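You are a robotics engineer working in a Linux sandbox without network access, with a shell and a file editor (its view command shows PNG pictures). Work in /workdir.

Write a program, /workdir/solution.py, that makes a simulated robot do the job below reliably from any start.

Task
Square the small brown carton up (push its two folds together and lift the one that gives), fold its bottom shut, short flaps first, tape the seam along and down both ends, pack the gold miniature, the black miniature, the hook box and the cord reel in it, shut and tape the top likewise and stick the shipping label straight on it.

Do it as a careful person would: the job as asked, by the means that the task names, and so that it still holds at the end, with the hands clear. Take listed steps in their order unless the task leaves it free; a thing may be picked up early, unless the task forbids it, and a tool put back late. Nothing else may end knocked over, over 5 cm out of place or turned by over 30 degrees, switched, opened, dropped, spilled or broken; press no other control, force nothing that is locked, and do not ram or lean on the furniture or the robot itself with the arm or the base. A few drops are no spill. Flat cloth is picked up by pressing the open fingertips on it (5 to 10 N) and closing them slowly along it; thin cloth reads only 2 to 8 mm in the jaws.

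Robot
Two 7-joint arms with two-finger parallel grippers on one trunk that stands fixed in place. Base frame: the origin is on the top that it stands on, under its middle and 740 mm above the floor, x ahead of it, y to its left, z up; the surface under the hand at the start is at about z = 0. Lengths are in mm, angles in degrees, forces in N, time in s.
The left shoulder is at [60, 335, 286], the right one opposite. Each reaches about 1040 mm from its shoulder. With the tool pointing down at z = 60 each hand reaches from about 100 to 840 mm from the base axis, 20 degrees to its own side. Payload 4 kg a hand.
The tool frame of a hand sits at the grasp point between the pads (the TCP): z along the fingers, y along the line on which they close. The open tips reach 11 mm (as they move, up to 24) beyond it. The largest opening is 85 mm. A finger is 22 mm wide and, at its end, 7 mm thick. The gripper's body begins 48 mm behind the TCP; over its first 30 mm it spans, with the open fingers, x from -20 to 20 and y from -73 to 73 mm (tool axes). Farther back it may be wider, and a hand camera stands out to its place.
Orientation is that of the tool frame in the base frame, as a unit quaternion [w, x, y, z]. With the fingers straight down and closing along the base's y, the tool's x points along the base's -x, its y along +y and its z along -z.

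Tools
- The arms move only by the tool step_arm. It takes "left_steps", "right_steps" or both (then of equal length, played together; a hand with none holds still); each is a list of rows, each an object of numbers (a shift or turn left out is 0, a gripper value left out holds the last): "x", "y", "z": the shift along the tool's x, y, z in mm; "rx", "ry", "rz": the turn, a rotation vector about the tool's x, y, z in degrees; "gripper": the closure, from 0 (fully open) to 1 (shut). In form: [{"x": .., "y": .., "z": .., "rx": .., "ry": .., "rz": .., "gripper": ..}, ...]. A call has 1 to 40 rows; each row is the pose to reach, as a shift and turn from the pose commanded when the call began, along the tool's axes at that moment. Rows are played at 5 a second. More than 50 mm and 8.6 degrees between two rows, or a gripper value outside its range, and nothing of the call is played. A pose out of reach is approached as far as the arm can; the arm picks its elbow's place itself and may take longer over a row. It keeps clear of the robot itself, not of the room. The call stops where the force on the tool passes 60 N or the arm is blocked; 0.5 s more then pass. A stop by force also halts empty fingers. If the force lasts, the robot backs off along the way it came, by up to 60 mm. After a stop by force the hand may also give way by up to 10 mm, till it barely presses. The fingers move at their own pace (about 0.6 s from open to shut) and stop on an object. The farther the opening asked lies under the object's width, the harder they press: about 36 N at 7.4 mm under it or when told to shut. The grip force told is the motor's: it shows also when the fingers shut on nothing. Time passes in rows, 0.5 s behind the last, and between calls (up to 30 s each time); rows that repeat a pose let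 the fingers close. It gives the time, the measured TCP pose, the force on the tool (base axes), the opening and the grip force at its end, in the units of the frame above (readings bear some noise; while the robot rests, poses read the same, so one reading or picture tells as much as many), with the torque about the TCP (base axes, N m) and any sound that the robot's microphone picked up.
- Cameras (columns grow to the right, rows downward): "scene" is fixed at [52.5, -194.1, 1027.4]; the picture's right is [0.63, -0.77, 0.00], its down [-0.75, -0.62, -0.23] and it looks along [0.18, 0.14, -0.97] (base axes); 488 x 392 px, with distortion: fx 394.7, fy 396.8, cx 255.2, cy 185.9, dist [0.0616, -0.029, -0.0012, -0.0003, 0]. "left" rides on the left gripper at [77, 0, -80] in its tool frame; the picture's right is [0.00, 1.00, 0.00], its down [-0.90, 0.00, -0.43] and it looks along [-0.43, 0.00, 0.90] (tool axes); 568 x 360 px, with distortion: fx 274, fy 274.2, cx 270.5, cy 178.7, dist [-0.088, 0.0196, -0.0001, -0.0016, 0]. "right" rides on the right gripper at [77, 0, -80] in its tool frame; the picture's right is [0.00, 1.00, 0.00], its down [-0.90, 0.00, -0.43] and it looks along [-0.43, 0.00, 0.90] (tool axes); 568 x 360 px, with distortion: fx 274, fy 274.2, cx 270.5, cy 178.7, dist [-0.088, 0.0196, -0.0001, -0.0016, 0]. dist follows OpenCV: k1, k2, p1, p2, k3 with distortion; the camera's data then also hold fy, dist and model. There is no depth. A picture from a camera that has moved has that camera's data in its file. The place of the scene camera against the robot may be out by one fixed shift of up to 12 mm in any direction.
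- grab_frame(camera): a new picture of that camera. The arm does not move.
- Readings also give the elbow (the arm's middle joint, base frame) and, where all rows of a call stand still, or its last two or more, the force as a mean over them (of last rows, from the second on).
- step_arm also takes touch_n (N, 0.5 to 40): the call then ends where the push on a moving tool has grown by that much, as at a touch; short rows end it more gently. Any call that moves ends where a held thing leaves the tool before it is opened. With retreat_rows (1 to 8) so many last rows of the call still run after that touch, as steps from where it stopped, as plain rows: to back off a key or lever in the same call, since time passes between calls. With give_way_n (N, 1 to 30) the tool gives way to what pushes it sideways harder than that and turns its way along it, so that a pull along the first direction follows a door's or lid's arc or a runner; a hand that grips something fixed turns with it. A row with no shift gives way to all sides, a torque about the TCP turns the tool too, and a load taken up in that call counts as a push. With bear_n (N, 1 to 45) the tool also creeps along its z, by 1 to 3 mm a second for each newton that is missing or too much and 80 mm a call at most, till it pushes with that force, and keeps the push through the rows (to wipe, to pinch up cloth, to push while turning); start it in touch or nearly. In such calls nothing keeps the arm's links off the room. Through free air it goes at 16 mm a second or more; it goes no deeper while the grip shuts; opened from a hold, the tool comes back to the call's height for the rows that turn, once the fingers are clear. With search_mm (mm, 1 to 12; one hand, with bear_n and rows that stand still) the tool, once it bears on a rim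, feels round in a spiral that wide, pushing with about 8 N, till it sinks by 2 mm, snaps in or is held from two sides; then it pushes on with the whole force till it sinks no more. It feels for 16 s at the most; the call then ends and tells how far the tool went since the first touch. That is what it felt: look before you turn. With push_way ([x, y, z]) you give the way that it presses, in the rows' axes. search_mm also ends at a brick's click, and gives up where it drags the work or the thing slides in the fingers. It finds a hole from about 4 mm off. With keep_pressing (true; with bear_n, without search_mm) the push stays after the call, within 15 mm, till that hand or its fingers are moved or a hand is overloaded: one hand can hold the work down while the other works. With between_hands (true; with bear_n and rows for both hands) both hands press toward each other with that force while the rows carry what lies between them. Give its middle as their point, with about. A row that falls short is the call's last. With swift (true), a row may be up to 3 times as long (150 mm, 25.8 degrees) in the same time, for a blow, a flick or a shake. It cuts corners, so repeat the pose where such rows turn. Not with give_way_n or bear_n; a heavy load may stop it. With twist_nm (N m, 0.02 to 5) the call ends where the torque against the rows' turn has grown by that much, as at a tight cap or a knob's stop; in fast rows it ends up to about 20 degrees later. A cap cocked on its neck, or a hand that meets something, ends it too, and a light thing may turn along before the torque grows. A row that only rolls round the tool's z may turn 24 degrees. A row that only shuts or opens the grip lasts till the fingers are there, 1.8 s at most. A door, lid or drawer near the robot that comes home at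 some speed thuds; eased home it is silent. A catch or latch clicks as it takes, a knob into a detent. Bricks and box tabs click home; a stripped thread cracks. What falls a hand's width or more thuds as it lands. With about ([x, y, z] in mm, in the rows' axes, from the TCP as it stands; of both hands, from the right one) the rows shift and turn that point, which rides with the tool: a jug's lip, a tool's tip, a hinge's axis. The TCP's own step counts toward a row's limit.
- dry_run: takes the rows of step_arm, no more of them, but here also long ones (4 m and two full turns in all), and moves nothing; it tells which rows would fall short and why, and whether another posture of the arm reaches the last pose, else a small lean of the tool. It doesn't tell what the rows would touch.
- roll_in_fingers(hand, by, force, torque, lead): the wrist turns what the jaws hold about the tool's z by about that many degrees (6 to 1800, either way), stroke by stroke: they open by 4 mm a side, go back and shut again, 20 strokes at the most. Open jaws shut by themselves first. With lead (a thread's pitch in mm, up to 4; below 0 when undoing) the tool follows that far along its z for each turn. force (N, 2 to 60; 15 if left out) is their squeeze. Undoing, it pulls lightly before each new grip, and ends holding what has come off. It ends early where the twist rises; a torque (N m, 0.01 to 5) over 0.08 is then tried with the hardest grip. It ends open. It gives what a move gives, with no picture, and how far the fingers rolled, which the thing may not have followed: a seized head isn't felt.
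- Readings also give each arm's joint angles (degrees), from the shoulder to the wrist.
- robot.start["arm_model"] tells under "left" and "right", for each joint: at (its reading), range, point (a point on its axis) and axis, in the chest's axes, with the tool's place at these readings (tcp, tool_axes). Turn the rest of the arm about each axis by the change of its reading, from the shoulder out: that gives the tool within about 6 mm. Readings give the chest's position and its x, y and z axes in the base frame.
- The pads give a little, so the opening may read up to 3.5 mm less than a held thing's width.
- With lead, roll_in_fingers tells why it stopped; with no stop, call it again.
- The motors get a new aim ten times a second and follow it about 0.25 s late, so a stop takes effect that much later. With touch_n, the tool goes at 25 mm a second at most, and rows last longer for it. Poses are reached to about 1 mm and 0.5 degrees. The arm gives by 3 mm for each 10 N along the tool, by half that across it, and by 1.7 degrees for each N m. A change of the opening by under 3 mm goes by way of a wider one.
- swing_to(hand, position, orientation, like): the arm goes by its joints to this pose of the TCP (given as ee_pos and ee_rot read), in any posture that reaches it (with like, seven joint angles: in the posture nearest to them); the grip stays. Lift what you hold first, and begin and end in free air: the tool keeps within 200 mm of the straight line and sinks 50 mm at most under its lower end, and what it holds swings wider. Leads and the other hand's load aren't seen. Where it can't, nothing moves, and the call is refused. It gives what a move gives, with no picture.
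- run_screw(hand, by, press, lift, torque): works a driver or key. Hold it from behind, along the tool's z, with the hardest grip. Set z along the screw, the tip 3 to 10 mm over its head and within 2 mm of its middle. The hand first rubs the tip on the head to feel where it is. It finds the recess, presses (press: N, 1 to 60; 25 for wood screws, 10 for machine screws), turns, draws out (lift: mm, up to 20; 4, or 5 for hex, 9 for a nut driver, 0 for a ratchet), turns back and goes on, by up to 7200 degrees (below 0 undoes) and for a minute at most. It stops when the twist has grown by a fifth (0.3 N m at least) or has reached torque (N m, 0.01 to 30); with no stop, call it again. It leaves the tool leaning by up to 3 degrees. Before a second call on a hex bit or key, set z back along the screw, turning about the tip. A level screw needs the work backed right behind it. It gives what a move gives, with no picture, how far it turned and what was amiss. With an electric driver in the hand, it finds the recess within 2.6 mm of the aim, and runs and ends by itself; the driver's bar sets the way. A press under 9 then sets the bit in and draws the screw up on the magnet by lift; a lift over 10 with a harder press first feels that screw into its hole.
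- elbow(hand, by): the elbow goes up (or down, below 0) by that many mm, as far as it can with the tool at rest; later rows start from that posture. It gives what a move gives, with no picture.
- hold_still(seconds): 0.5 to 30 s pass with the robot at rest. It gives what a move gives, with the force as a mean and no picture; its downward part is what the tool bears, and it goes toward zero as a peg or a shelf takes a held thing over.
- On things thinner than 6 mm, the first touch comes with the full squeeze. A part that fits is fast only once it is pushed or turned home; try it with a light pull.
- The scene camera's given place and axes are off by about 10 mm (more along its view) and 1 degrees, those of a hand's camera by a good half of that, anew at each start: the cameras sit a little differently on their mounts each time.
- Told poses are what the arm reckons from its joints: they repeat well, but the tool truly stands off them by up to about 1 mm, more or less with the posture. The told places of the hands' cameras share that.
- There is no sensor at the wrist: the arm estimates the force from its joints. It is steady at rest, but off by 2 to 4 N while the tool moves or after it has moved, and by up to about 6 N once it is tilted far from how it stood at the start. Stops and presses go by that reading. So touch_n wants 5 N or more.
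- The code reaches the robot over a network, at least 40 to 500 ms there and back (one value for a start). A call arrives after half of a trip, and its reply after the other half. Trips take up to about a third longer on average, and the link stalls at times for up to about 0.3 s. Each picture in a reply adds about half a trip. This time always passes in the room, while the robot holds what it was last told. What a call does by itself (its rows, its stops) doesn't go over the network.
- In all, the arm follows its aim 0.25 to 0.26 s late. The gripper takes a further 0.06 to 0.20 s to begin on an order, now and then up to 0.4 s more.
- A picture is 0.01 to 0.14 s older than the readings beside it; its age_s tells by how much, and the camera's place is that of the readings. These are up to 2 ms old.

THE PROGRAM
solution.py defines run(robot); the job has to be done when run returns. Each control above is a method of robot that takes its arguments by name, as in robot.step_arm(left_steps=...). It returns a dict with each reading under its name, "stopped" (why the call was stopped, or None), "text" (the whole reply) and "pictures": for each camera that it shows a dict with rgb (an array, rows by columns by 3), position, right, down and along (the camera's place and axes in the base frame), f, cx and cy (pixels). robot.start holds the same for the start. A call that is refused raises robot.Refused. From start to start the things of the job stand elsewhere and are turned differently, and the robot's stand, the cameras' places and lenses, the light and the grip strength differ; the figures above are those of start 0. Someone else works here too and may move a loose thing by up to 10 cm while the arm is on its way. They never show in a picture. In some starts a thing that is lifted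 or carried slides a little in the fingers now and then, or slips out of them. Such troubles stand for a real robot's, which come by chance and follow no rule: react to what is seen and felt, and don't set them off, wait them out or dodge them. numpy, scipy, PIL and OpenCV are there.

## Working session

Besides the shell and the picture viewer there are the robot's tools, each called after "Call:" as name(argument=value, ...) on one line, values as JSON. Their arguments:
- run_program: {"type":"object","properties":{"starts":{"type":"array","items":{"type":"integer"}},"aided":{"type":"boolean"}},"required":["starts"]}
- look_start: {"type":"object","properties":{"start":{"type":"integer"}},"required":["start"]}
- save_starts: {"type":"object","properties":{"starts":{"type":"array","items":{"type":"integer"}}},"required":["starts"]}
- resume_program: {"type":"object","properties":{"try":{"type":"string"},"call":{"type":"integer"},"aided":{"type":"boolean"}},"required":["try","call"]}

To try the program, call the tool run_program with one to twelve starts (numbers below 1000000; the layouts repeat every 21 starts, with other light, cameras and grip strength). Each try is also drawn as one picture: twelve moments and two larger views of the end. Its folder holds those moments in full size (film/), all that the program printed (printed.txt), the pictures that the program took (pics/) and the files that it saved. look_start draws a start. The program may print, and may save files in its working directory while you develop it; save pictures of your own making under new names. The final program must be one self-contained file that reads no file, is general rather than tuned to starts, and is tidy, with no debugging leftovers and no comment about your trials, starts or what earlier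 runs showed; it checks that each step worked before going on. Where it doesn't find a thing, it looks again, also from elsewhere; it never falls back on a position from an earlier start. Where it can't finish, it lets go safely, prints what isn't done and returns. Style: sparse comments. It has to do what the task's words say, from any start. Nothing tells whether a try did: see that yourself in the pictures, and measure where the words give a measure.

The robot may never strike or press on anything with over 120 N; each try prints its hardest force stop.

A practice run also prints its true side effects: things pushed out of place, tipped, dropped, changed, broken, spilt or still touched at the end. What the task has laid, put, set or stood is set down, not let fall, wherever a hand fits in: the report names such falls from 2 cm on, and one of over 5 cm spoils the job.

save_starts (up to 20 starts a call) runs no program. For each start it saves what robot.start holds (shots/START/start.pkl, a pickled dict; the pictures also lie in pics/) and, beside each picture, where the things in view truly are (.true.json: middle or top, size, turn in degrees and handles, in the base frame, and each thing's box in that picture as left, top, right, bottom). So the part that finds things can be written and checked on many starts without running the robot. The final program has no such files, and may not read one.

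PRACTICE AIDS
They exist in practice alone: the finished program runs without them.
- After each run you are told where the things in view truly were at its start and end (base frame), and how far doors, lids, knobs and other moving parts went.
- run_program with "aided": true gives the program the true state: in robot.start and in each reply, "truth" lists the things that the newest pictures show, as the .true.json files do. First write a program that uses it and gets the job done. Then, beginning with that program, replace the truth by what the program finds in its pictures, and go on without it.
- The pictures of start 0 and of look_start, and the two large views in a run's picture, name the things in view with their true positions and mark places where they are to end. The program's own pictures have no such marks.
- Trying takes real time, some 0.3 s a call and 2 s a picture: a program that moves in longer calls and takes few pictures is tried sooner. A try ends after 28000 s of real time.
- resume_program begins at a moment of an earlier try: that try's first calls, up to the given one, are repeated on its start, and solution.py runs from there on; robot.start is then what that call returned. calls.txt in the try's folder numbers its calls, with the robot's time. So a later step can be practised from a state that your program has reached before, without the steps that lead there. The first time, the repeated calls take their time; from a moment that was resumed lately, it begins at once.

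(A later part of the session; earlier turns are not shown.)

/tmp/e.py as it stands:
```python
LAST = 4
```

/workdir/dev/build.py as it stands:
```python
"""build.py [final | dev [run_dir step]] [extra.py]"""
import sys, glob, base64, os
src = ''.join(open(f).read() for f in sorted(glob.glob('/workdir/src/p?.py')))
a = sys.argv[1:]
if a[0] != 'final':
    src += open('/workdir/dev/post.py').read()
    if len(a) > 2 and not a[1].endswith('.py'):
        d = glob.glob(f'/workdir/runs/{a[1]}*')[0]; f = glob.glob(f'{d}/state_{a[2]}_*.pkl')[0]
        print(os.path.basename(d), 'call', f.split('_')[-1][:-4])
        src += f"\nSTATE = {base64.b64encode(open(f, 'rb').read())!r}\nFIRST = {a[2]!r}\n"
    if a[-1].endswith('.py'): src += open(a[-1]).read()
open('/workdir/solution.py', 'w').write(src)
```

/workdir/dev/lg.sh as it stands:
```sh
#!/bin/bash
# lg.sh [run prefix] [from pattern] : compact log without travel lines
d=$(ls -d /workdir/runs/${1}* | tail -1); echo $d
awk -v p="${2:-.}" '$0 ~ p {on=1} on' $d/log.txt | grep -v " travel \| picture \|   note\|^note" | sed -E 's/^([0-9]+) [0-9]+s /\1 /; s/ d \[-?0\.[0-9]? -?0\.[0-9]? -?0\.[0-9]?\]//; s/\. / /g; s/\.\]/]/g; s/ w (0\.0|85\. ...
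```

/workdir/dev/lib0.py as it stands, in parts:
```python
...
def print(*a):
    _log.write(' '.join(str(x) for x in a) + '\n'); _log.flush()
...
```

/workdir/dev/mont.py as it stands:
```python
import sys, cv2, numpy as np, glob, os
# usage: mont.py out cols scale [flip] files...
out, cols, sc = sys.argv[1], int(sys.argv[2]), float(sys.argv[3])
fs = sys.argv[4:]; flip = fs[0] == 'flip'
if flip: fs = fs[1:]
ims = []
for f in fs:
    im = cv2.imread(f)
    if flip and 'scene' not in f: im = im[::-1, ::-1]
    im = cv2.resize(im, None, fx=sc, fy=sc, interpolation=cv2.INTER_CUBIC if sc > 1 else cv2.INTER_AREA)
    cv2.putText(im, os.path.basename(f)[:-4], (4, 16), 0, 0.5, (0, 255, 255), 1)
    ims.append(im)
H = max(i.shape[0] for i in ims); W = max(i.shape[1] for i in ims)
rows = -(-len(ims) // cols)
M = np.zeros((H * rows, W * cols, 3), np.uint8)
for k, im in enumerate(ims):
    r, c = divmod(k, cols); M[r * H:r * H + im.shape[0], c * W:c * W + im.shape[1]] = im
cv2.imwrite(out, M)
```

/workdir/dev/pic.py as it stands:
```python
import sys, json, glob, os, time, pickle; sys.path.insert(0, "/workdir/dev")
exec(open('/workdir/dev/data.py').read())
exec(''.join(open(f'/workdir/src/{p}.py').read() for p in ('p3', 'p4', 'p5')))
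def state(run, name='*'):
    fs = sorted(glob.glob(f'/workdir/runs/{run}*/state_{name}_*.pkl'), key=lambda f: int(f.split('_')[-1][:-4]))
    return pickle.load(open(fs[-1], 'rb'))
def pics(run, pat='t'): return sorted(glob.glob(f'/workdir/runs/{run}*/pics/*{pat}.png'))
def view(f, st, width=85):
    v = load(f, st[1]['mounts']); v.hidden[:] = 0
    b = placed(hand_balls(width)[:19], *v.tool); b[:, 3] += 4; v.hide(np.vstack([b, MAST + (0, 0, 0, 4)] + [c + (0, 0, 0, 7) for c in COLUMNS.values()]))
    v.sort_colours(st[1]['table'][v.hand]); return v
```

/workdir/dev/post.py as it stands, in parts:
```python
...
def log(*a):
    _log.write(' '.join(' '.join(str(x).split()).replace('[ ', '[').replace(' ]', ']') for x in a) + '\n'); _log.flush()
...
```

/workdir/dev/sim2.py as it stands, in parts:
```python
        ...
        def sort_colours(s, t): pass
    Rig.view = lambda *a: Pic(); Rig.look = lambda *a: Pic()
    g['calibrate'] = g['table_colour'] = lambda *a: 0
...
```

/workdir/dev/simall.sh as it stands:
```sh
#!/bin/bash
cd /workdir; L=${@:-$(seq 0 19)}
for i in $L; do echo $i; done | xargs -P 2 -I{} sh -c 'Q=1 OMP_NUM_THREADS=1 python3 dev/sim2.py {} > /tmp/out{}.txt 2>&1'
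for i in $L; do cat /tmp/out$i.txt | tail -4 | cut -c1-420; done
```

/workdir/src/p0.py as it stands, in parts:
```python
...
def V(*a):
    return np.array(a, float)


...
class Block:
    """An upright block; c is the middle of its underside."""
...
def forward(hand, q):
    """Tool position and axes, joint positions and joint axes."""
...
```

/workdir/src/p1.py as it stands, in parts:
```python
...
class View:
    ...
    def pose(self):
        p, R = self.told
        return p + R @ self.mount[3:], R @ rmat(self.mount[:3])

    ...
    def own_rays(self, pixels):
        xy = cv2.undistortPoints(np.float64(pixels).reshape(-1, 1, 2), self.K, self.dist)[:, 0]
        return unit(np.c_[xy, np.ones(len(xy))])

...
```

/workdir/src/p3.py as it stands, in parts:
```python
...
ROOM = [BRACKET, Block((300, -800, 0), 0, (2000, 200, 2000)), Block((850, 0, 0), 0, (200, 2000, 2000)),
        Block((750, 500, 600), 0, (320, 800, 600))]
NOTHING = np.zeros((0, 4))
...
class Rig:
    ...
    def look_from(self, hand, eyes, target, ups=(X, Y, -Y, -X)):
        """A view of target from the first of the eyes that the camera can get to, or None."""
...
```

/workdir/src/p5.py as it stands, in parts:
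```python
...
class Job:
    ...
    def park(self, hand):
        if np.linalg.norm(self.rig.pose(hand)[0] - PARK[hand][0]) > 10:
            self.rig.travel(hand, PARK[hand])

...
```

View /workdir/m0.png

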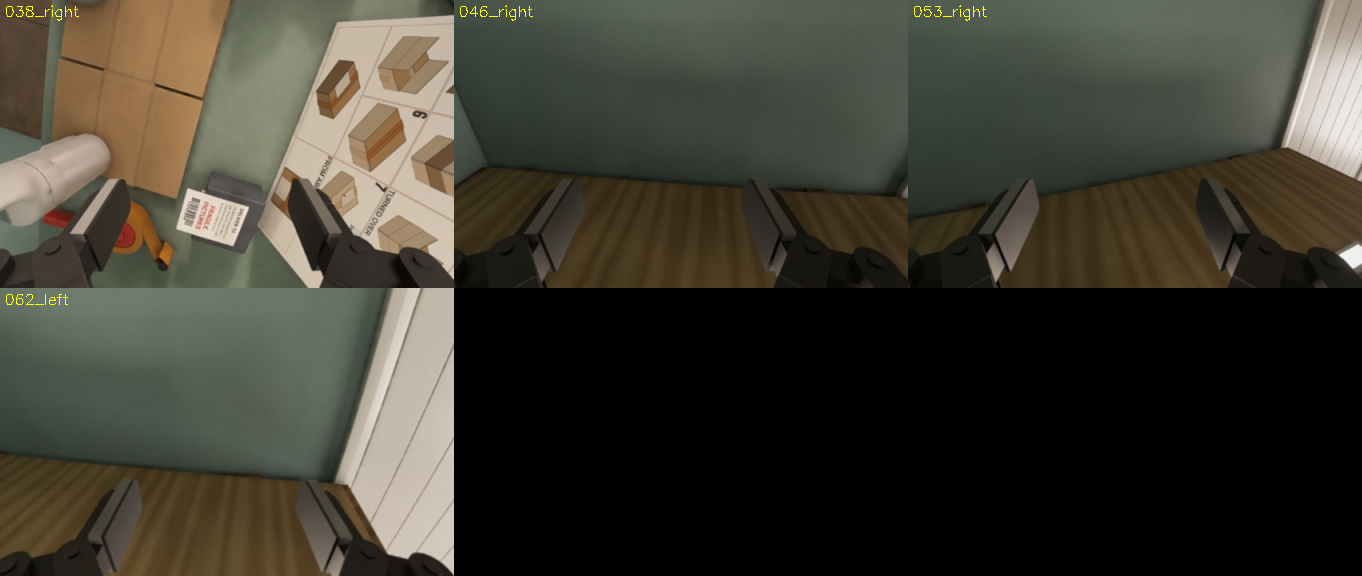

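```bash
cd /workdir && cat > /tmp/t.py <<'E'
exec(open('/workdir/dev/pic.py').read())
st=state('045')
def ray(n,u,v_):
    v=view(pics('055',n)[0],st); p,R=v.pose(); return p, R@v.own_rays(np.array([[u,v_]]))[0]
for n,u,v in (('046_right',(480-454)/.8,166/.8),('046_right',(680-454)/.8,182/.8),('046_right',(890-454)/.8,196/.8),('053_right',(1100-908)/.8,182/.8),('053_right',(1283-908)/.8,148/.8),('062_left',10/.8,(453-288)/.8),('062_left',200/.8,(471-288)/.8),('062_left',333/.8,(482-288)/.8)):
    p,d=ray(n,u,v); print(n,p,p+d*(750-p[0])/d[0])
E
python3 /tmp/t.py; cat > /tmp/x.py <<'E'
def custom(job, rig):
    job.park('left'); job.park('right')
    for eye, t in (((250,-150,380),(650,-170,650)), ((250,-150,520),(650,-170,700)), ((250,-350,380),(600,-400,650))):
        log(rig.look_from('right', [V(*eye)], V(*t), [Z, Y, -Y]))
E
python3 dev/build.py dev 045 1 /tmp/x.py; grep -n "cabinet" dev/*.py | cut -c1-250
```

```text
046_right [ 330.3 -146.5  483.9] [ 750.  -730.9  816.1]
046_right [ 330.3 -146.5  483.9] [ 750.  -169.2  814.2]
046_right [ 330.3 -146.5  483.9] [750.  336.3 820. ]
053_right [ 298.7 -396.4  484.2] [ 750.  -307.8  811.2]
053_right [ 298.7 -396.4  484.2] [750.  361.7 824.8]
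062_left [326.6 148.7 479.7] [ 750.  -498.7  810.6]
062_left [326.6 148.7 479.7] [750.   60.4 811.5]
062_left [326.6 148.7 479.7] [750.  379.8 816.1]
045_start12 call 27
dev/sim.py:59:                 'cabinet': lambda P: dbox(P, np.array([750, 500, 900.]), np.eye(3), np.array([160, 400, 300.])),
dev/sim2.py:29:    check = f.check; fixed = {k: f.obs[k] for k in ('table', 'rwall', 'bwall', 'cabinet')}; job = []
```

Call:
resume_program(try="045_start12", call=27)

```text
start 12: the program ran to its end; ended at 74 s after 1 calls; force stops 0; side effects: none; picture: runs/056_start12/film.png
truly, at the start (base frame, mm): gold miniature middle [250.0, 284.0, 51.0], turned 51.0 degrees; small brown carton inside top [70.0, -71.0, 99.0], turned -90.0 degrees; black miniature middle [300.0, 243.0, 51.0], turned 51.0 degrees; hook box middle [415.0, 150.0, 24.0], turned 51.0 degrees; cord reel middle [354.0, 200.0, 30.0], turned 51.0 degrees; shipping label middle [339.0, -346.0, 75.0], turned -90.0 degrees; carton leaflet middle [540.0, -166.0, 133.0], turned -90.0 degrees; order board middle [335.0, 215.0, 6.0], turned 51.0 degrees; label feeder middle [365.0, -346.0, 38.0], turned -90.0 degrees; small brown carton left top flap middle [210.0, -56.0, 9.0], turned to 0.0 degrees (shut 90.0, open 0.0); small brown carton front top flap middle [214.0, -71.0, 2.0], turned to 0.0 degrees (shut 90.0, open 0.0); blue team shirt middle [654.0, 220.0, 31.0], its own corners (two of the hem, then the upper outer ends) [[686.0, 232.0, 9.0], [660.0, 238.0, 1.0], [596.0, 307.0, 1.0], [681.0, 121.0, 2.0]], the middle of its top edge [610.0, 204.0, 2.0], 21% lying open; small brown carton back top flap middle [214.0, -261.0, 12.0], turned to 0.0 degrees (shut 90.0,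 open 0.0)
truly, at the end (base frame, mm): small brown carton middle [115.0, -71.0, 2.0], turned -90.0 degrees; gold miniature middle [250.0, 284.0, 51.0], turned 51.0 degrees; small brown carton inside top [70.0, -71.0, 99.0], turned -90.0 degrees; black miniature middle [300.0, 243.0, 51.0], turned 51.0 degrees; hook box middle [415.0, 150.0, 24.0], turned 51.0 degrees; cord reel middle [354.0, 200.0, 30.0], turned 51.0 degrees; shipping label middle [339.0, -346.0, 75.0], turned -90.0 degrees; label feeder middle [365.0, -346.0, 38.0], turned -90.0 degrees; red tape gun middle [130.0, -481.0, 29.0], turned 5.0 degrees; small brown carton back top flap middle [214.0, -261.0, 12.0], turned to 0.0 degrees (shut 90.0, open 0.0); order board middle [335.0, 215.0, 6.0], turned 51.0 degrees; small brown carton back wall middle [115.0, -261.0, 12.0], turned to 178.0 degrees (shut 90.0, open 0.0); carton leaflet middle [540.0, -166.0, 133.0], turned -90.0 degrees; small brown carton back bottom flap middle [16.0, -261.0, 12.0], turned to 0.0 degrees (shut 90.0, open 0.0)
truly, parts that move: small brown carton left top flap turns from 90 (shut) to 0 (open) degrees: 0 at the start, 0 to 0 on the way, 0 at the end; small brown carton front top flap turns from 90 (shut) to 0 (open) degrees: 0 at the start, 0 to 0 on the way, 0 at the end; small brown carton back top flap turns from 90 (shut) to 0 (open) degrees: 0 at the start, 0 to 0 on the way, 0 at the end; small brown carton back wall turns from 90 (shut) to 0 (open) degrees: 178 at the start, 178 to 178 on the way, 178 at the end; small brown carton left wall turns from 90 (shut) to 0 (open) degrees: 2 at the start, 2 to 2 on the way, 2 at the end; small brown carton back bottom flap turns from 90 (shut) to 0 (open) degrees: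 0 at the start, 0 to 0 on the way, 0 at the end
```

```bash
cd /workdir && cat runs/056*/log.txt | cut -c1-150; python3 dev/mont.py m0.png 3 0.8 $(ls runs/056*/pics/*t.png | tail -3)
```

```text
28 74s park:994 travel r [300 -400 330] d [-0.2 0. -0.3] F [0 0 -1] w 85.3 q [-17 -8 0 110 0 78 17]
None
None
None
```

View /workdir/m0.png

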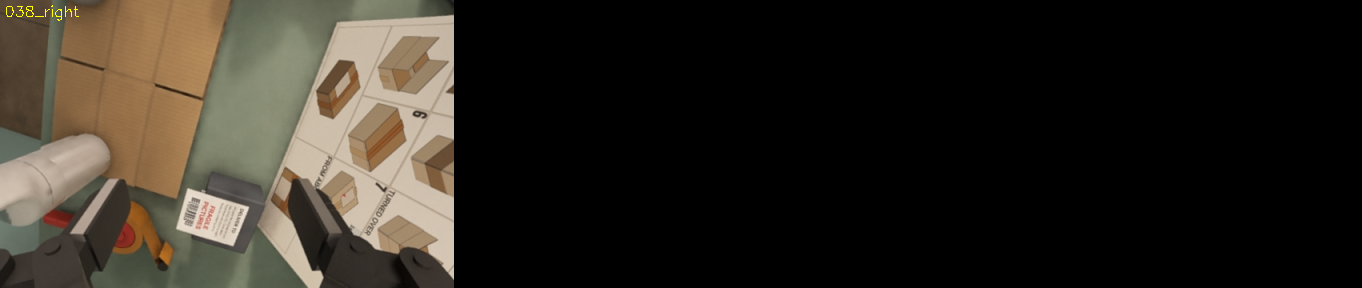

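```bash
cd /workdir && cat > /tmp/x.py <<'E'
def custom(job, rig):
    ROOM[3] = Block((570, 0, 810), 0, (400, 1800, 600))
    job.park('left'); job.park('right')
    for y0 in (-100, -250):
        eyes = [V(x, y0 + y, z) for x in (330, 400, 270) for z in (420, 480, 360) for y in (0, 60)]
        log(rig.look_from('right', eyes, V(560, y0 + 200, 812), [Z, -Z, X, -X, Y, -Y]))
E
python3 dev/build.py dev 045 1 /tmp/x.py
```

```text
045_start12 call 27
```

Call:
resume_program(try="045_start12", call=27)

```text
start 12: the program ran to its end; ended at 87 s after 6 calls; force stops 0; side effects: none; picture: runs/057_start12/film.png
truly, at the start (base frame, mm): gold miniature middle [250.0, 284.0, 51.0], turned 51.0 degrees; small brown carton inside top [70.0, -71.0, 99.0], turned -90.0 degrees; black miniature middle [300.0, 243.0, 51.0], turned 51.0 degrees; hook box middle [415.0, 150.0, 24.0], turned 51.0 degrees; cord reel middle [354.0, 200.0, 30.0], turned 51.0 degrees; shipping label middle [339.0, -346.0, 75.0], turned -90.0 degrees; carton leaflet middle [540.0, -166.0, 133.0], turned -90.0 degrees; order board middle [335.0, 215.0, 6.0], turned 51.0 degrees; label feeder middle [365.0, -346.0, 38.0], turned -90.0 degrees; small brown carton left top flap middle [210.0, -56.0, 9.0], turned to 0.0 degrees (shut 90.0, open 0.0); small brown carton front top flap middle [214.0, -71.0, 2.0], turned to 0.0 degrees (shut 90.0, open 0.0); blue team shirt middle [654.0, 220.0, 31.0], its own corners (two of the hem, then the upper outer ends) [[686.0, 232.0, 9.0], [660.0, 238.0, 1.0], [596.0, 307.0, 1.0], [681.0, 121.0, 2.0]], the middle of its top edge [610.0, 204.0, 2.0], 21% lying open; small brown carton back top flap middle [214.0, -261.0,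 12.0], turned to 0.0 degrees (shut 90.0, open 0.0)
truly, at the end (base frame, mm): small brown carton middle [115.0, -71.0, 2.0], turned -90.0 degrees; gold miniature middle [250.0, 284.0, 51.0], turned 51.0 degrees; small brown carton inside top [70.0, -71.0, 99.0], turned -90.0 degrees; black miniature middle [300.0, 243.0, 51.0], turned 51.0 degrees; hook box middle [415.0, 150.0, 24.0], turned 51.0 degrees; cord reel middle [354.0, 200.0, 30.0], turned 51.0 degrees; shipping label middle [339.0, -346.0, 75.0], turned -90.0 degrees; order board middle [335.0, 215.0, 6.0], turned 51.0 degrees
truly, parts that move: small brown carton left top flap turns from 90 (shut) to 0 (open) degrees: 0 at the start, 0 to 0 on the way, 0 at the end; small brown carton front top flap turns from 90 (shut) to 0 (open) degrees: 0 at the start, 0 to 0 on the way, 0 at the end; small brown carton back top flap turns from 90 (shut) to 0 (open) degrees: 0 at the start, 0 to 0 on the way, 0 at the end; small brown carton back wall turns from 90 (shut) to 0 (open) degrees: 178 at the start, 178 to 178 on the way, 178 at the end; small brown carton left wall turns from 90 (shut) to 0 (open) degrees: 2 at the start, 2 to 2 on the way, 2 at the end; small brown carton back bottom flap turns from 90 (shut) to 0 (open) degrees: 0 at the start, 0 to 0 on the way, 0 at the end
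```

```bash
cd /workdir && cat runs/057*/log.txt | cut -c1-150; python3 dev/mont.py m0.png 2 1 $(ls runs/057*/pics/*t.png | tail -2)
```

```text
28 74s park:994 travel r [300 -400 330] d [0. -0.1 0.] F [0 0 -1] w 85.3 q [-17 -8 0 110 0 78 17]
32 86s travel r [357 2 580] d [-0.4 -0. 0.5] F [1 4 1] w 85.3 q [80 14 -3 134 -57 -105 -122]
33 picture right
<<run_path>.View object at 0x7efc750ad7f0>
None
```

View /workdir/m0.png

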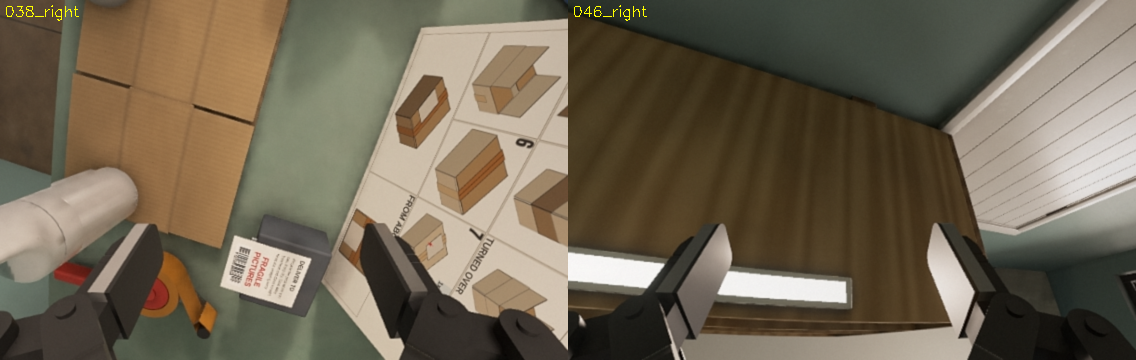

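```bash
cd /workdir && cat > /tmp/t.py <<'E'
exec(open('/workdir/dev/pic.py').read())
st=state('045')
v=view(pics('057','046_right')[0],st); p,R=v.pose()
for n,u,w in (('wall',100,48),('wall',375,132),('front',200,320),('front',370,322),('front2',200,335),('lampback',200,270),('lampfront',200,302),('lampend',284,290),('leftend',400,200)):
    d=R@v.own_rays(np.array([[u,w]]))[0]; print(n,p+d*(812-p[2])/d[2], p+d*(790-p[2])/d[2])
q=V(-8,5,-7,70,-16,106,-7); print(forward('right',q)[2])
E
python3 /tmp/t.py; grep -n "elbow\|^12[3-6]" runs/054*/calls.txt | head
```

```text
wall [ 728.3 -187.5  812. ] [ 701.6 -177.4  790. ]
wall [736.5 365.6 812. ] [709.3 338.8 790. ]
front [351.   22.2 812. ] [349.5  18.3 790. ]
front [351.5 256.2 812. ] [349.9 236.7 790. ]
front2 [336.3  23.7 812. ] [335.7  19.8 790. ]
lampback [404.5  16.3 812. ] [399.4  12.8 790. ]
lampfront [369.5  20.2 812. ] [366.7  16.4 790. ]
lampend [388.8 124.3 812. ] [384.8 113.6 790. ]
leftend [567.5 383.2 812. ] [551.5 355.3 790. ]
[[  60.  -330.   157.6]
 [  59.2 -335.3  285.9]
 [  76.5 -344.2  495.5]
 [  94.8 -340.4  705.1]
 [ 296.1 -338.2  759.2]
 [ 398.5 -340.1  786.8]
 [ 394.8 -293.9  625.9]]
123:123 315.8 s swing_to
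124:124 318.1 s swing_to
125:125 319.6 s swing_to
126:126 319.6 s grab_frame
```

```bash
cd /workdir && sed -i 's/Block((750, 500, 600), 0, (320, 800, 600))\]/Block((630, 0, 785), 0, (600, 2000, 600))]/' src/p3.py && sed -i "s/np.array(\[750, 500, 900.\]), np.eye(3), np.array(\[160, 400, 300.\])/np.array([630, 0, 1085.]), np.eye(3), np.array([300, 1000, 300.])/" dev/sim.py && sed -i 's/Rig.look = lambda \*a: Pic()/Rig.look = lambda *a: Pic()/' dev/sim2.py && python3 dev/build.py dev && time dev/simall.sh
```

```text
0 935s cpu 26  [133.4 -156.6 -7.4] [198.8 -127.1 -19.7] 9.8 hover_over_flat*1109*:r.self=2 fold_long_flaps1280:arms camera/knuckle=4 tape1360:r.q6=6 park*994*:r.q6=6 turn_over1391:r.q4=4 turn_over1396:r.elbow/rwall=2 fold_long_flaps1278:l.forearm/mast=6
1 936s cpu 13  [164.3 -141.4 -12.] [194.6 -122.7 -29.] 14.0 hover_over_flat*1109*:r.self=-3 fold_long_flaps1280:arms camera/knuckle=4 tape1360:r.q6=5 park*994*:r.q6=5 turn_over1391:r.q4=5 turn_over1396:r.elbow/rwall=0
2 907s cpu 14  [174.9 -122. -18.3] [200.8 -130.8 -17.1] 12.9 hover_over_flat*1109*:r.self=-8 fold_long_flaps1280:arms camera/knuckle=4 tape1360:r.q6=6 park*994*:r.q6=6 turn_over1391:r.q4=5 turn_over1396:r.elbow/rwall=6
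TROUBLE neither hand can get at the hook box
3 534s cpu 17  [104.8 -201.6 -2.7] [181.3 -161.9 -21.5] 5.5 stand1198:l.knuckle/gold miniature=1 fold_long_flaps1280:arms camera/knuckle=4 tape1360:r.q6=5 park*994*:r.q6=5 turn_over1396:r.elbow/rwall=3
TROUBLE neither hand can get at the hook box
4 533s cpu 17  [144.5 -174. -4.7] [218.6 -158.9 -13.7] 12.2 fold_long_flaps1280:arms camera/knuckle=4 tape1360:r.q6=5 park*994*:r.q6=5
5 916s cpu 20  [159.8 -152.6 -9.5] [195.8 -167.3 -34.6] 11.8 fold_long_flaps1280:arms camera/knuckle=4 tape1360:r.q6=5 park*994*:r.q6=5
6 923s cpu 14  [144.5 -211. -12.9] [193.6 -147.8 -29.6] 14.5 fold_long_flaps1280:arms camera/knuckle=4 tape1360:r.q6=5 park*994*:r.q6=5 turn_over1391:r.q4=6 turn_over1396:r.elbow/rwall=-0
7 915s cpu 20  [157. -189.7 -11.7] [207.6 -176.1 -30.3] 4.3 fold_long_flaps1280:arms camera/knuckle=4 tape1360:r.q6=5 park*994*:r.q6=5
8 931s cpu 12  [146.1 -153. -9.3] [190. -140.7 -24.5] 14.8 hover_over_flat*1109*:r.self=5 fold_long_flaps1280:arms camera/knuckle=4 tape1360:r.q6=5 park*994*:r.q6=5
9 900s cpu 11  [146.1 -153. -9.3] [190. -140.7 -24.5] 14.8 hover_over_flat*1109*:r.self=5 fold_long_flaps1280:arms camera/knuckle=4 tape1360:r.q6=5 park*994*:r.q6=5
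10 904s cpu 10  [135.3 -188.1 -12.6] [206. -181.4 -27.2] 14.1 fold_long_flaps1280:arms camera/knuckle=4 tape1360:r.q6=5 park*994*:r.q6=5 turn_over1391:r.q4=6 turn_over1396:r.elbow/rwall=-0
TROUBLE a place is out of reach of the right hand
11 280s cpu 15  [164.3 -125.9 -14.1] [184. -153.1 -29.9] 3.4 hover_over_flat*1109*:r.self=-5 lift_fold1146:r.knuckle/tape gun=3 lift_fold1148:l.camera/gold miniature=3 stand1198:l.knuckle/gold miniature=1 fold_long_flaps1280:arms camera/knuckle=4
12 915s cpu 11  [146.1 -153. -9.3] [190. -140.7 -24.5] 14.8 hover_over_flat*1109*:r.self=5 fold_long_flaps1280:arms camera/knuckle=4 tape1360:r.q6=5 park*994*:r.q6=5
13 915s cpu 19  [184.1 -152. -16.7] [192.5 -155.8 -26.2] 15.6 fold_long_flaps1280:arms camera/knuckle=4 tape1360:r.q6=5 park*994*:r.q6=5
TROUBLE a place is out of reach of the right hand
14 288s cpu 16  [145. -130.8 -7.2] [213.9 -118. -18.8] 1.4 hover_over_flat*1109*:r.self=-12 stand1198:l.knuckle/black miniature=1 fold_long_flaps1278:l.wrist/mast=2 fold_long_flaps1280:arms camera/knuckle=4
TROUBLE neither hand can get at the hook box
15 523s cpu 15  [174.3 -146.5 -17.5] [184.5 -155.4 -27.6] 12.8 hover_over_flat*1109*:r.self=-4 fold_long_flaps1280:arms camera/knuckle=4 tape1360:r.q6=5 park*994*:r.q6=5
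16 920s cpu 12  [146.1 -153. -9.3] [190. -140.7 -24.5] 14.8 hover_over_flat*1109*:r.self=5 fold_long_flaps1280:arms camera/knuckle=4 tape1360:r.q6=5 park*994*:r.q6=5
17 925s cpu 14  [159.1 -121.6 -11.8] [194.2 -122.4 -31.6] 13.2 hover_over_flat*1109*:r.self=-10 fold_long_flaps1280:arms camera/knuckle=4 tape1360:r.q6=5 park*994*:r.q6=5 turn_over1391:r.q4=5 turn_over1396:r.elbow/rwall=4
18 902s cpu 21  [179.1 -151.9 -15.6] [204.6 -162.4 -34.6] 9.0 fold_long_flaps1280:arms camera/knuckle=4 tape1360:r.q6=5 park*994*:r.q6=5
19 920s cpu 18  [161.2 -175.6 -13.] [201.4 -128.4 -18.3] 14.8 fold_long_flaps1280:arms camera/knuckle=4 tape1360:r.q6=5 park*994*:r.q6=5
real	2m46.103s
user	5m19.072s
sys	0m0.778s
```

```bash
cd /workdir && echo "LAST = 6" > /tmp/e.py && python3 dev/build.py dev 050 3 /tmp/e.py
```

```text
050_start12 call 85
```

Call:
resume_program(try="050_start12", call=85, aided=true)

```text
start 12: the program ran to its end; ended at 452 s after 90 calls; force stops 0; side effects: none; picture: runs/058_start12/film.png
truly, at the start (base frame, mm): gold miniature middle [250.0, 284.0, 51.0], turned 51.0 degrees; small brown carton inside top [70.0, -71.0, 99.0], turned -90.0 degrees; black miniature middle [300.0, 243.0, 51.0], turned 51.0 degrees; hook box middle [415.0, 150.0, 24.0], turned 51.0 degrees; cord reel middle [354.0, 200.0, 30.0], turned 51.0 degrees; shipping label middle [339.0, -346.0, 75.0], turned -90.0 degrees; carton leaflet middle [540.0, -166.0, 133.0], turned -90.0 degrees; order board middle [335.0, 215.0, 6.0], turned 51.0 degrees; label feeder middle [365.0, -346.0, 38.0], turned -90.0 degrees; small brown carton left top flap middle [210.0, -56.0, 9.0], turned to 0.0 degrees (shut 90.0, open 0.0); small brown carton front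 top flap middle [214.0, -71.0, 2.0], turned to 0.0 degrees (shut 90.0, open 0.0); blue team shirt middle [654.0, 220.0, 31.0], its own corners (two of the hem, then the upper outer ends) [[686.0, 232.0, 9.0], [660.0, 238.0, 1.0], [596.0, 307.0, 1.0], [681.0, 121.0, 2.0]], the middle of its top edge [610.0, 204.0, 2.0], 21% lying open; small brown carton back top flap middle [214.0, -261.0, 12.0], turned to 0.0 degrees (shut 90.0, open 0.0)
truly, at the end (base frame, mm): small brown carton middle [352.0, -83.0, 147.0], turned 93.0 degrees; gold miniature middle [250.0, 284.0, 51.0], turned 51.0 degrees; small brown carton inside top [256.0, -89.0, 191.0], turned 93.0 degrees; black miniature middle [300.0, 243.0, 51.0], turned 51.0 degrees; hook box middle [415.0, 150.0, 24.0], turned 51.0 degrees; cord reel middle [354.0, 200.0, 30.0], turned 51.0 degrees; shipping label middle [339.0, -346.0, 75.0], turned -90.0 degrees; small brown carton front bottom flap middle [304.0, -86.0, 197.0], turned to 90.2 degrees (shut 90.0, open 0.0); small brown carton left bottom flap middle [261.0, -149.0, 193.0], turned to 90.0 degrees (shut 90.0, open 0.0); small brown carton right bottom flap middle [251.0, -22.0, 193.0], turned to 90.0 degrees (shut 90.0, open 0.0); small brown carton back bottom flap middle [207.0, -85.0, 197.0], turned to 90.2 degrees (shut 90.0, open 0.0); small brown carton left wall middle [262.0, -197.0, 147.0], turned to 88.0 degrees (shut 90.0, open 0.0); small brown carton front top flap middle [351.0, -83.0, 48.0], turned to 1.4 degrees (shut 90.0, open 0.0); small brown carton right wall middle [249.0, 26.0, 147.0], turned to 88.0 degrees (shut 90.0, open 0.0); carton leaflet middle [540.0, -166.0, 133.0], turned -90.0 degrees; small brown carton back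 wall middle [159.0, -88.0, 147.0], turned to 92.0 degrees (shut 90.0, open 0.0)
truly, parts that move: small brown carton left top flap turns from 90 (shut) to 0 (open) degrees: 0 at the start, 0 to 0.2 on the way, 0.1 at the end; small brown carton front top flap turns from 90 (shut) to 0 (open) degrees: 0 at the start, -0.1 to 7 on the way, 1.4 at the end; small brown carton back top flap turns from 90 (shut) to 0 (open) degrees: 0 at the start, -0.7 to 3 on the way, 1.9 at the end; small brown carton right bottom flap turns from 90 (shut) to 0 (open) degrees: 0.7 at the start, 0.7 to 94.7 on the way, 90 at the end; small brown carton left bottom flap turns from 90 (shut) to 0 (open) degrees: 0.8 at the start, 0.8 to 94 on the way, 90 at the end; small brown carton front bottom flap turns from 90 (shut) to 0 (open) degrees: 1.2 at the start, -6 to 90.2 on the way, 90.2 at the end; small brown carton right wall turns from 90 (shut) to 0 (open) degrees: 86.9 at the start, 86.9 to 88 on the way, 88 at the end; small brown carton left wall turns from 90 (shut) to 0 (open) degrees: 86.9 at the start, 86.9 to 88 on the way, 88 at the end
TROUBLE the carton wasn't found
```

```bash
cd /workdir && dev/lg.sh 058 "hub_in_hand" 170
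```

```text
/workdir/runs/058_start12
= hub_in_hand [3.6 1.7 -6.1 -3.7]
119 fetch_gun:1303 r [80 -502 189] F [0 -2 -4] w 22.4
T W=88 bB=87 body[352,-104,146]/89/90 fB=88 in[255,-102,191]/89 lB=90 rB=90 red tape gun[129,-480,188]/5/1
T W=88 bB=87 body[352,-104,146]/89/90 fB=88 in[255,-102,191]/89 lB=90 rB=90 red tape gun[266,99,377]/88/90
= hub_in_hand [1.5 1.5 -4.7 -3.1]
130 tape:1334 l [248 -151 213] d [0.4 -0.4 4.7] F [-4 2 11]
130 tape:1334 r [264 50 343] F [0 4 -6] w 22.4
T W=88 bB=90 body[352,-104,146]/89/90 fB=90 in[255,-102,191]/89 lB=90 rB=90 red tape gun[266,74,295]/89/90
131 tape:1337 r [263 32 344] F [0 5 -6] w 22.1
T W=88 bB=90 body[352,-104,146]/89/90 fB=90 in[255,-102,191]/89 lB=90 rB=90 red tape gun[264,56,296]/88/90
132 tape:1337 r [263 28 344] d [-0.2 1.4 0.3] F [0 8 -6] w 22.4
T W=88 bB=90 body[352,-104,146]/89/90 fB=90 in[255,-103,191]/89 lB=90 rB=90 red tape gun[264,53,296]/89/90
133 tape:1337 r [263 24 344] d [-0.5 2 0.7] F [0 10 -6] w 22.4
T W=88 bB=90 body[352,-105,146]/89/90 fB=90 in[255,-103,191]/89 lB=90 rB=90 red tape gun[264,50,297]/89/90
134 tape:1337 r [263 24 344] d [-0.5 2.8 0.6] F [0 10 -6] w 22.4
T W=88 bB=90 body[352,-105,146]/89/90 fB=90 in[255,-103,191]/89 lB=90 rB=90 red tape gun[264,50,297]/88/90
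135 tape:1344 r [263 24 391] d [-0.1 1.2 0.4] F [0 8 -5] w 22.4
T W=88 bB=90 body[352,-105,146]/89/90 fB=90 in[255,-104,191]/89 lB=90 rB=90 red tape gun[264,50,344]/87/90
136 tape:1346 r [262 -17 405] d [0.2 0.6 2.8] F [1 4 2] w 22.4
T W=88 bB=90 body[352,-105,146]/89/90 fB=90 in[255,-103,191]/89 lB=90 rB=90 red tape gun[263,11,359]/88/90
137 tape:1347 l [156 84 318] F [-2 -2 0]
T W=88 bB=90 body[351,-105,146]/89/90 fB=90 in[254,-103,191]/89 lB=90 rB=90 red tape gun[263,10,359]/88/90
139 tape:1348 r [249 -317 356] F [0 5 0] w 22.4
T W=88 bB=90 body[347,-105,146]/89/90 fB=90 in[251,-103,191]/89 lB=90 rB=90 red tape gun[251,-267,338]/87/89
141 tape:1354 l [206 -36 234] F [0 0 1]
T W=88 bB=90 body[347,-105,146]/89/90 fB=90 in[251,-103,191]/89 lB=90 rB=90 red tape gun[251,-266,338]/87/89
142 tape:1355 l [206 -36 224] d [0.4 -0 6.9] F [-3 3 16]
T bB=90 body[348,-105,146]/89/90 fB=90 in[251,-103,191]/89 lB=90 rB=90
144 tape:1357 r [246 -387 244] F [-1 6 -3] w 22.1
T W=88 bB=90 body[353,-83,146]/93/90 fB=90 in[256,-88,191]/93 lB=90 rB=90 red tape gun[250,-335,243]/85/89
145 tape:1359 r [249 -293 329] F [1 4 -4] w 22.1
T W=88 bB=90 body[353,-83,146]/93/90 fB=90 in[256,-88,191]/93 lB=90 rB=90 red tape gun[253,-253,296]/83/88
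146 tape:1360 r [248 -337 384] F [0 5 -4] w 22.1
T W=88 bB=90 body[353,-83,146]/93/90 fB=90 in[256,-89,191]/93 lB=90 rB=90 red tape gun[251,-298,349]/83/88
147 tape:1361 l [205 -36 355] F [0 0 0]
T W=88 bB=90 body[352,-83,147]/93/90 fB=90 in[256,-89,191]/93 lB=90 rB=90
152 stow_gun:1314 r [81 -502 44] F [0 -2 -4] w 22.1
T W=88 bB=90 body[352,-83,147]/93/90 fB=90 in[256,-89,191]/93 lB=90 rB=90 red tape gun[128,-480,44]/5/0
153 stow_gun:1315 r [80 -502 29] d [-0.1 0.2 1] F [3 -3 1] w 22.1
T W=88 bB=90 body[352,-83,147]/93/90 fB=90 in[256,-89,191]/93 lB=90 rB=90 red tape gun[128,-480,29]/5/1
154 stow_gun:1317 r [80 -502 29] d [-0.4 -0 1] F [1 -2 0] w 54.9
T W=88 bB=90 body[352,-83,147]/93/90 fB=90 in[256,-89,191]/93 lB=90 rB=90 red tape gun[128,-480,29]/5/0
155 stow_gun:1318 r [80 -502 189] F [1 -2 -2] w 54.9
T W=88 bB=90 body[352,-83,147]/93/90 fB=90 in[256,-89,191]/93 lB=90 rB=90
162 view_box:1080 r [343 -305 315] F [0 0 0]
= find_box None
= find_box None
= find_box None
= find_box None
= find_box None
= find_box None
TROUBLE the carton wasn't found
```

```bash
cd /workdir && python3 dev/mont.py m0.png 3 0.8 $(ls runs/058*/pics/*t.png | tail -9 | head -6)
```

```text
(no output)
```

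View /workdir/m0.png

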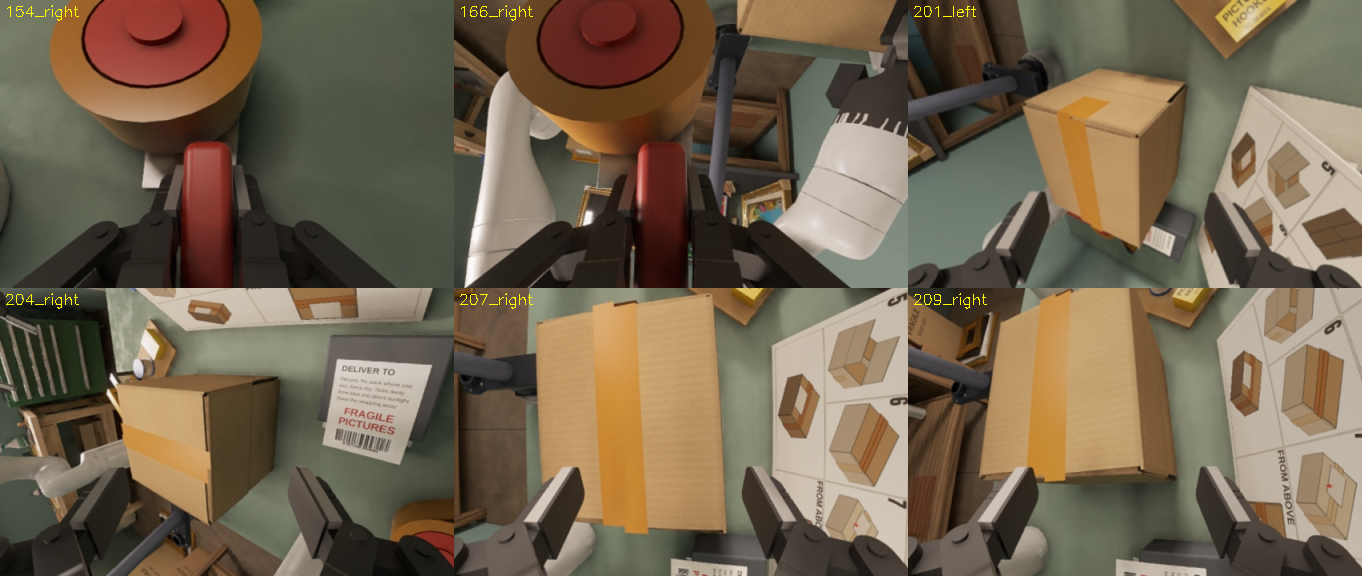

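```bash
cd /workdir && sed -n 150,215p dev/j1.py | cut -c1-230
```

```text
    if not SIM: rep(b, b.snap('scene')); b.snap('left')
def fetch(b, c=V(130, -481, 29), yaw=5):
    tag(b, 'fetch')
    p, R = ghand(c, rot(Z, yaw))
    b.swing('right', V(250, -450, 330), frame(-Z, X))
    b.swing('right', p + 160 * Z, R, q3=-35)
    b.move(right=[(p + 100 * Z, R, 0.35), (p, R)], v=25, hold=1)
    b.move(right=(None, None, 1), hold=4)
    b.move(right=(p + 160 * Z, R), v=25)
    b.swing('right', V(250, -450, 330), frame(-Z, X))
def setq(b, l, r):
    if SIM: b.r.q['left'] = V(*l); b.r.q['right'] = V(*r); b.last = b.r.reply(); b.r.cmd = {h: b.pose(h) for h in HANDS}; b.sync('left'); b.sync('right')
def stow(b, c=V(130, -481, 29), yaw=5):
    tag(b, 'stow')
    p, R = ghand(c, rot(Z, yaw))
    b.swing('right', V(250, -450, 330), frame(-Z, X))
    b.swing('right', p + 160 * Z, R, q3=-35)
    b.move(right=[(p + 20 * Z, R)], v=25)
    b.move(right=[(p, R)], v=6, hold=2)
    b.move(right=(None, None, 0.35), hold=3)
    b.move(right=(p + 160 * Z, R), v=25)
    b.swing('right', V(250, -450, 330), frame(-Z, X))
def flip(b, c, c1, yaw0=0, sg=1, q3=0, p0=25):
    tag(b, 'flip'); hl = 114; HT = 199
    tube(b, c + 100 * Z, X, Z, (98, 114, 100))
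    RP = frame(-Z - 0.45 * Y - 0.35 * X, Y)
    def hands(c, zc, a, pitch, g, yw=0):
        Q0 = rot(Z, yw); Q = Q0 @ rot(Y, a); t = Q0 @ Y; P = lambda zg: c + zc * Z + Q @ ((zg - HT / 2) * Z)
        R = Q0 @ rot(X, -pitch) @ rot(Y, a) @ frame(Y, -Z)
        return touching(P(112) + g * t, Q0 @ RP, t), rolling(P(119) - g * t, R, -t, 85)
    L, R = hands(c, HT / 2, 0, p0, hl + 25, yaw0)
    b.swing('left', *up(L, 110)[:2]); b.swing('right', *up(R, 110)[:2], q3=q3)
    b.move(left=up(L, 110), right=up(R, 110), hold=2)
    b.move(left=L, right=R, v=25)
    b.move(*hands(c, HT / 2, 0, p0, hl + 2, yaw0), v=8, hold=1); rep(b)
    g = hl - 4
    b.move(*hands(c, HT / 2, 0, p0, g, yaw0), v=3, hold=2); rep(b)
    tube(b, None, X, Z); zc = 170
    W = [hands(c, HT / 2 + (zc - HT / 2) * k, 0, p0 * (1 - k), g, yaw0) for k in np.linspace(0, 1, 9)[1:]]
    b.move([w[0] for w in W], [w[1] for w in W], hold=1); rep(b)
    W = [hands(c + (c1 - c) * k, zc, sg * 180 * k, 0, g, yaw0 * (1 - k)) for k in np.linspace(0, 1, 31)[1:]]
    b.move([w[0] for w in W], [w[1] for w in W], hold=1); rep(b)
    if not SIM: rep(b, b.snap('scene'))
    W = [hands(c1, zc + (HT / 2 + 8 - zc) * k, sg * 180, 22 * k, g) for k in np.linspace(0, 1, 9)[1:]]
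    b.move([w[0] for w in W], [w[1] for w in W], hold=1); rep(b)
    tube(b, c1 + 100 * Z, X, Z, (98, 114, 100))
    b.move(*hands(c1, HT / 2 - 1, sg * 180, 22, g), v=3, hold=2); rep(b)
    L, R = hands(c1, HT / 2, sg * 180, 22, hl + 15)
    b.move(L, R, v=4); rep(b)
    b.move(up(L, 170), (R[0] + V(20, -40, 70), R[1]), v=25)
    b.swing('right', V(300, -400, 330), frame(-Z, X))
    if not SIM: rep(b, b.snap('scene'))
PARK = {'left': (V(300, 470, 300), frame(-Z, X)), 'right': (V(300, -400, 330), frame(-Z, X))}
def pack(b, c, T, first=0):
    tube(b, None, X, Z)
    plan = (('gold miniature', 24, 80, V(19.5, -45, 8), Y), ('black miniature', 24, 80, V(-19.5, -45, 8), Y), ('hook box', 45, 26, V(0, 55, 8), -Y), ('cord reel', 52, 37, V(0, 55, 34), -Y))
    todo = list(plan[first:])
    while todo:
        name, w, ht, at, cam = todo[0]
        tag(b, name); t = T[name]; d = rot(Z, t['yaw']) @ X
        zg = ht - 8 if ht == 80 else reach(w) + 3
        p = V(*t['centre'][:2], t.get('z0', 11) + zg); g = lambda w: 1 - w / 85
        h, o = HANDS if np.linalg.norm(p[:2] - (60, 335)) > 255 else HANDS[::-1]
        if np.linalg.norm(b.pose(o)[0] - PARK[o][0]) > 20: b.swing(o, *PARK[o])
        R = frame(-Z, t.get('cam', d * np.sign(d @ (p - V(60, 335, 0))))); mv = lambda x, **k: b.move(**{h: x}, **k)
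        b.swing(h, V(*p[:2], 320), R)
```

```bash
cd /workdir && grep -ln "def tape\|def gunat\|def ghand" dev/* runs/*/solution.py runs/*/*.py 2>/dev/null | tail -8; ls runs/04[0-3]*; python3 dev/mont.py m0.png 4 0.7 $(ls runs/058*/film/*.png | sed -n '4,11p')
```

```text
runs/051_start12/solution.py
runs/052_start12/solution.py
runs/053_start12/solution.py
runs/054_start12/solution.py
runs/055_start12/solution.py
runs/056_start12/solution.py
runs/057_start12/solution.py
runs/058_start12/solution.py
runs/040_start8:
calls.txt
film
film.png
log.txt
pics
printed.txt
solution.py

runs/041_start8:
calls.txt
film
film.png
log.txt
pics
printed.txt
solution.py

runs/042_start8:
calls.txt
film
film.png
log.txt
pics
printed.txt
solution.py

runs/043_start8:
calls.txt
film
film.png
log.txt
pics
printed.txt
solution.py
```

```bash
cd /workdir && for d in runs/0[23]*_start8; do grep -q "82" $d/solution.py && grep -l "== tape\|== end\|== gun" $d/log.txt $d/printed.txt 2>/dev/null; done | tail -5; f=$(grep -l "def tape" runs/0[234]*_start8/solution.py | tail -1); echo $f; awk '/^def tape/{on=1} on{print} /^def fetch/{if(on)exit}' $f | cut -c1-220 | head -50
```

```text
runs/039_start8/log.txt
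runs/043_start8/solution.py
def tape(b, c, t, H):
    tag(b, 'tape'); L = 114
    g = lambda a, z, be: ghand(*gunpose(c + t * a + (H + z) * Z, t, be))
    R = frame(-Z, X)
    b.move(right=[(V(335, -300, 400), R), (V(335, 20, 400), R)])
    b.swing('right', *g(-L - 50, 30, 82), q3=-40)
    p, R = b.cmd['left']; b.move(left=(p - 4 * Z, R), right=g(-L - 25, -52, 82), v=20)
    def give():
        (p, R), (p1, R1) = b.cmd['right'], b.pose('right'); r = GR.T @ (V(141.5, -50.5, 0) - GP)
        print('   give', (p + R @ r - p1 - R1 @ r), 'tq', np.array(b.last['right_torque']) * 10)
    give()
    for a in (18, 12, 7, 3, 0):
        b.move(right=g(-L - a, -52, 82), v=3, hold=2); give()
    b.move(right=[g(-L, -12, 82), g(-L - 2, -5, 82)], v=6); give()
    b.move(right=[g(-L + 1 - 9 * np.cos(a), -2 + 9 * np.sin(a), 82) for a in np.radians([22, 45, 67, 90])] + [g(-100, 7, 80), g(-85, 7, 78)], v=4, hold=1); rep(b)
    RP = frame(-Z - 0.3 * Y, Y); P = c + V(-55, 60, H)
    b.move(left=[(p + V(-20, 0, 40), R), (p + V(-100, -10, 70), R)]); rep(b)
    b.move(left=[(p + V(-110, 100, 90), R), (p + V(-80, 280, 110), R)]); rep(b)
    b.move(right=[g(-40, 7, 70), g(40, 7, 55), g(95, 7, 40)], v=8, hold=1); rep(b)
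    b.swing('left', *touching(P + 90 * Z, RP, Z)[:2])
    b.move(left=[touching(P + 40 * Z, RP, Z), touching(P + 10 * Z, RP, Z)], v=15)
    b.move(left=touching(P - 8 * Z, RP, Z), v=4, hold=2)
    b.move(right=[g(L - 8, 8, 22)] + [g(L + 11 * np.sin(a), -3 + 11 * np.cos(a), 20) for a in np.radians([0, 30, 60, 90])], v=4, w=4, hold=1)
    b.move(right=[g(L + 11, -10, 20), g(L + 9, -14, 20), g(L + 7, -18, 20)], v=4, hold=1)
    b.move(right=g(L + 7, -52, 20), v=5, hold=1); rep(b)
    b.move(right=g(L + 8, -52, 50), w=4, hold=1)
    b.move(right=g(L + 10, -52, 58), w=3, hold=1)
    b.move(right=[g(L + 40, -52, 58), g(L + 70, 0, 45)], v=10)
    p, R = b.cmd['left']; b.move(left=[(p + 40 * Z, R, 0), (p + V(30, 100, 120), R)])

def pinch(P, yaw, p, h=-38):
    Q = rot(Z, yaw) @ rot(Y, p) @ rot(Z, h); R = frame(Q[:, 0], -Q[:, 1])
    return np.asarray(P, float) - 24 * R[:, 2], R
def lab(r): print('   L', [(t['centre'], t['yaw'], t.get('tilt'), t.get('size')) for t in r['truth'] if t['name'] == 'shipping label'])
def job(robot, b):
    c = V(244, -99, 0)
    b.swing('left', *lookat(c + V(0, 260, 260), c + V(0, 110, 80), Y - Z)); b.snap('left')
```

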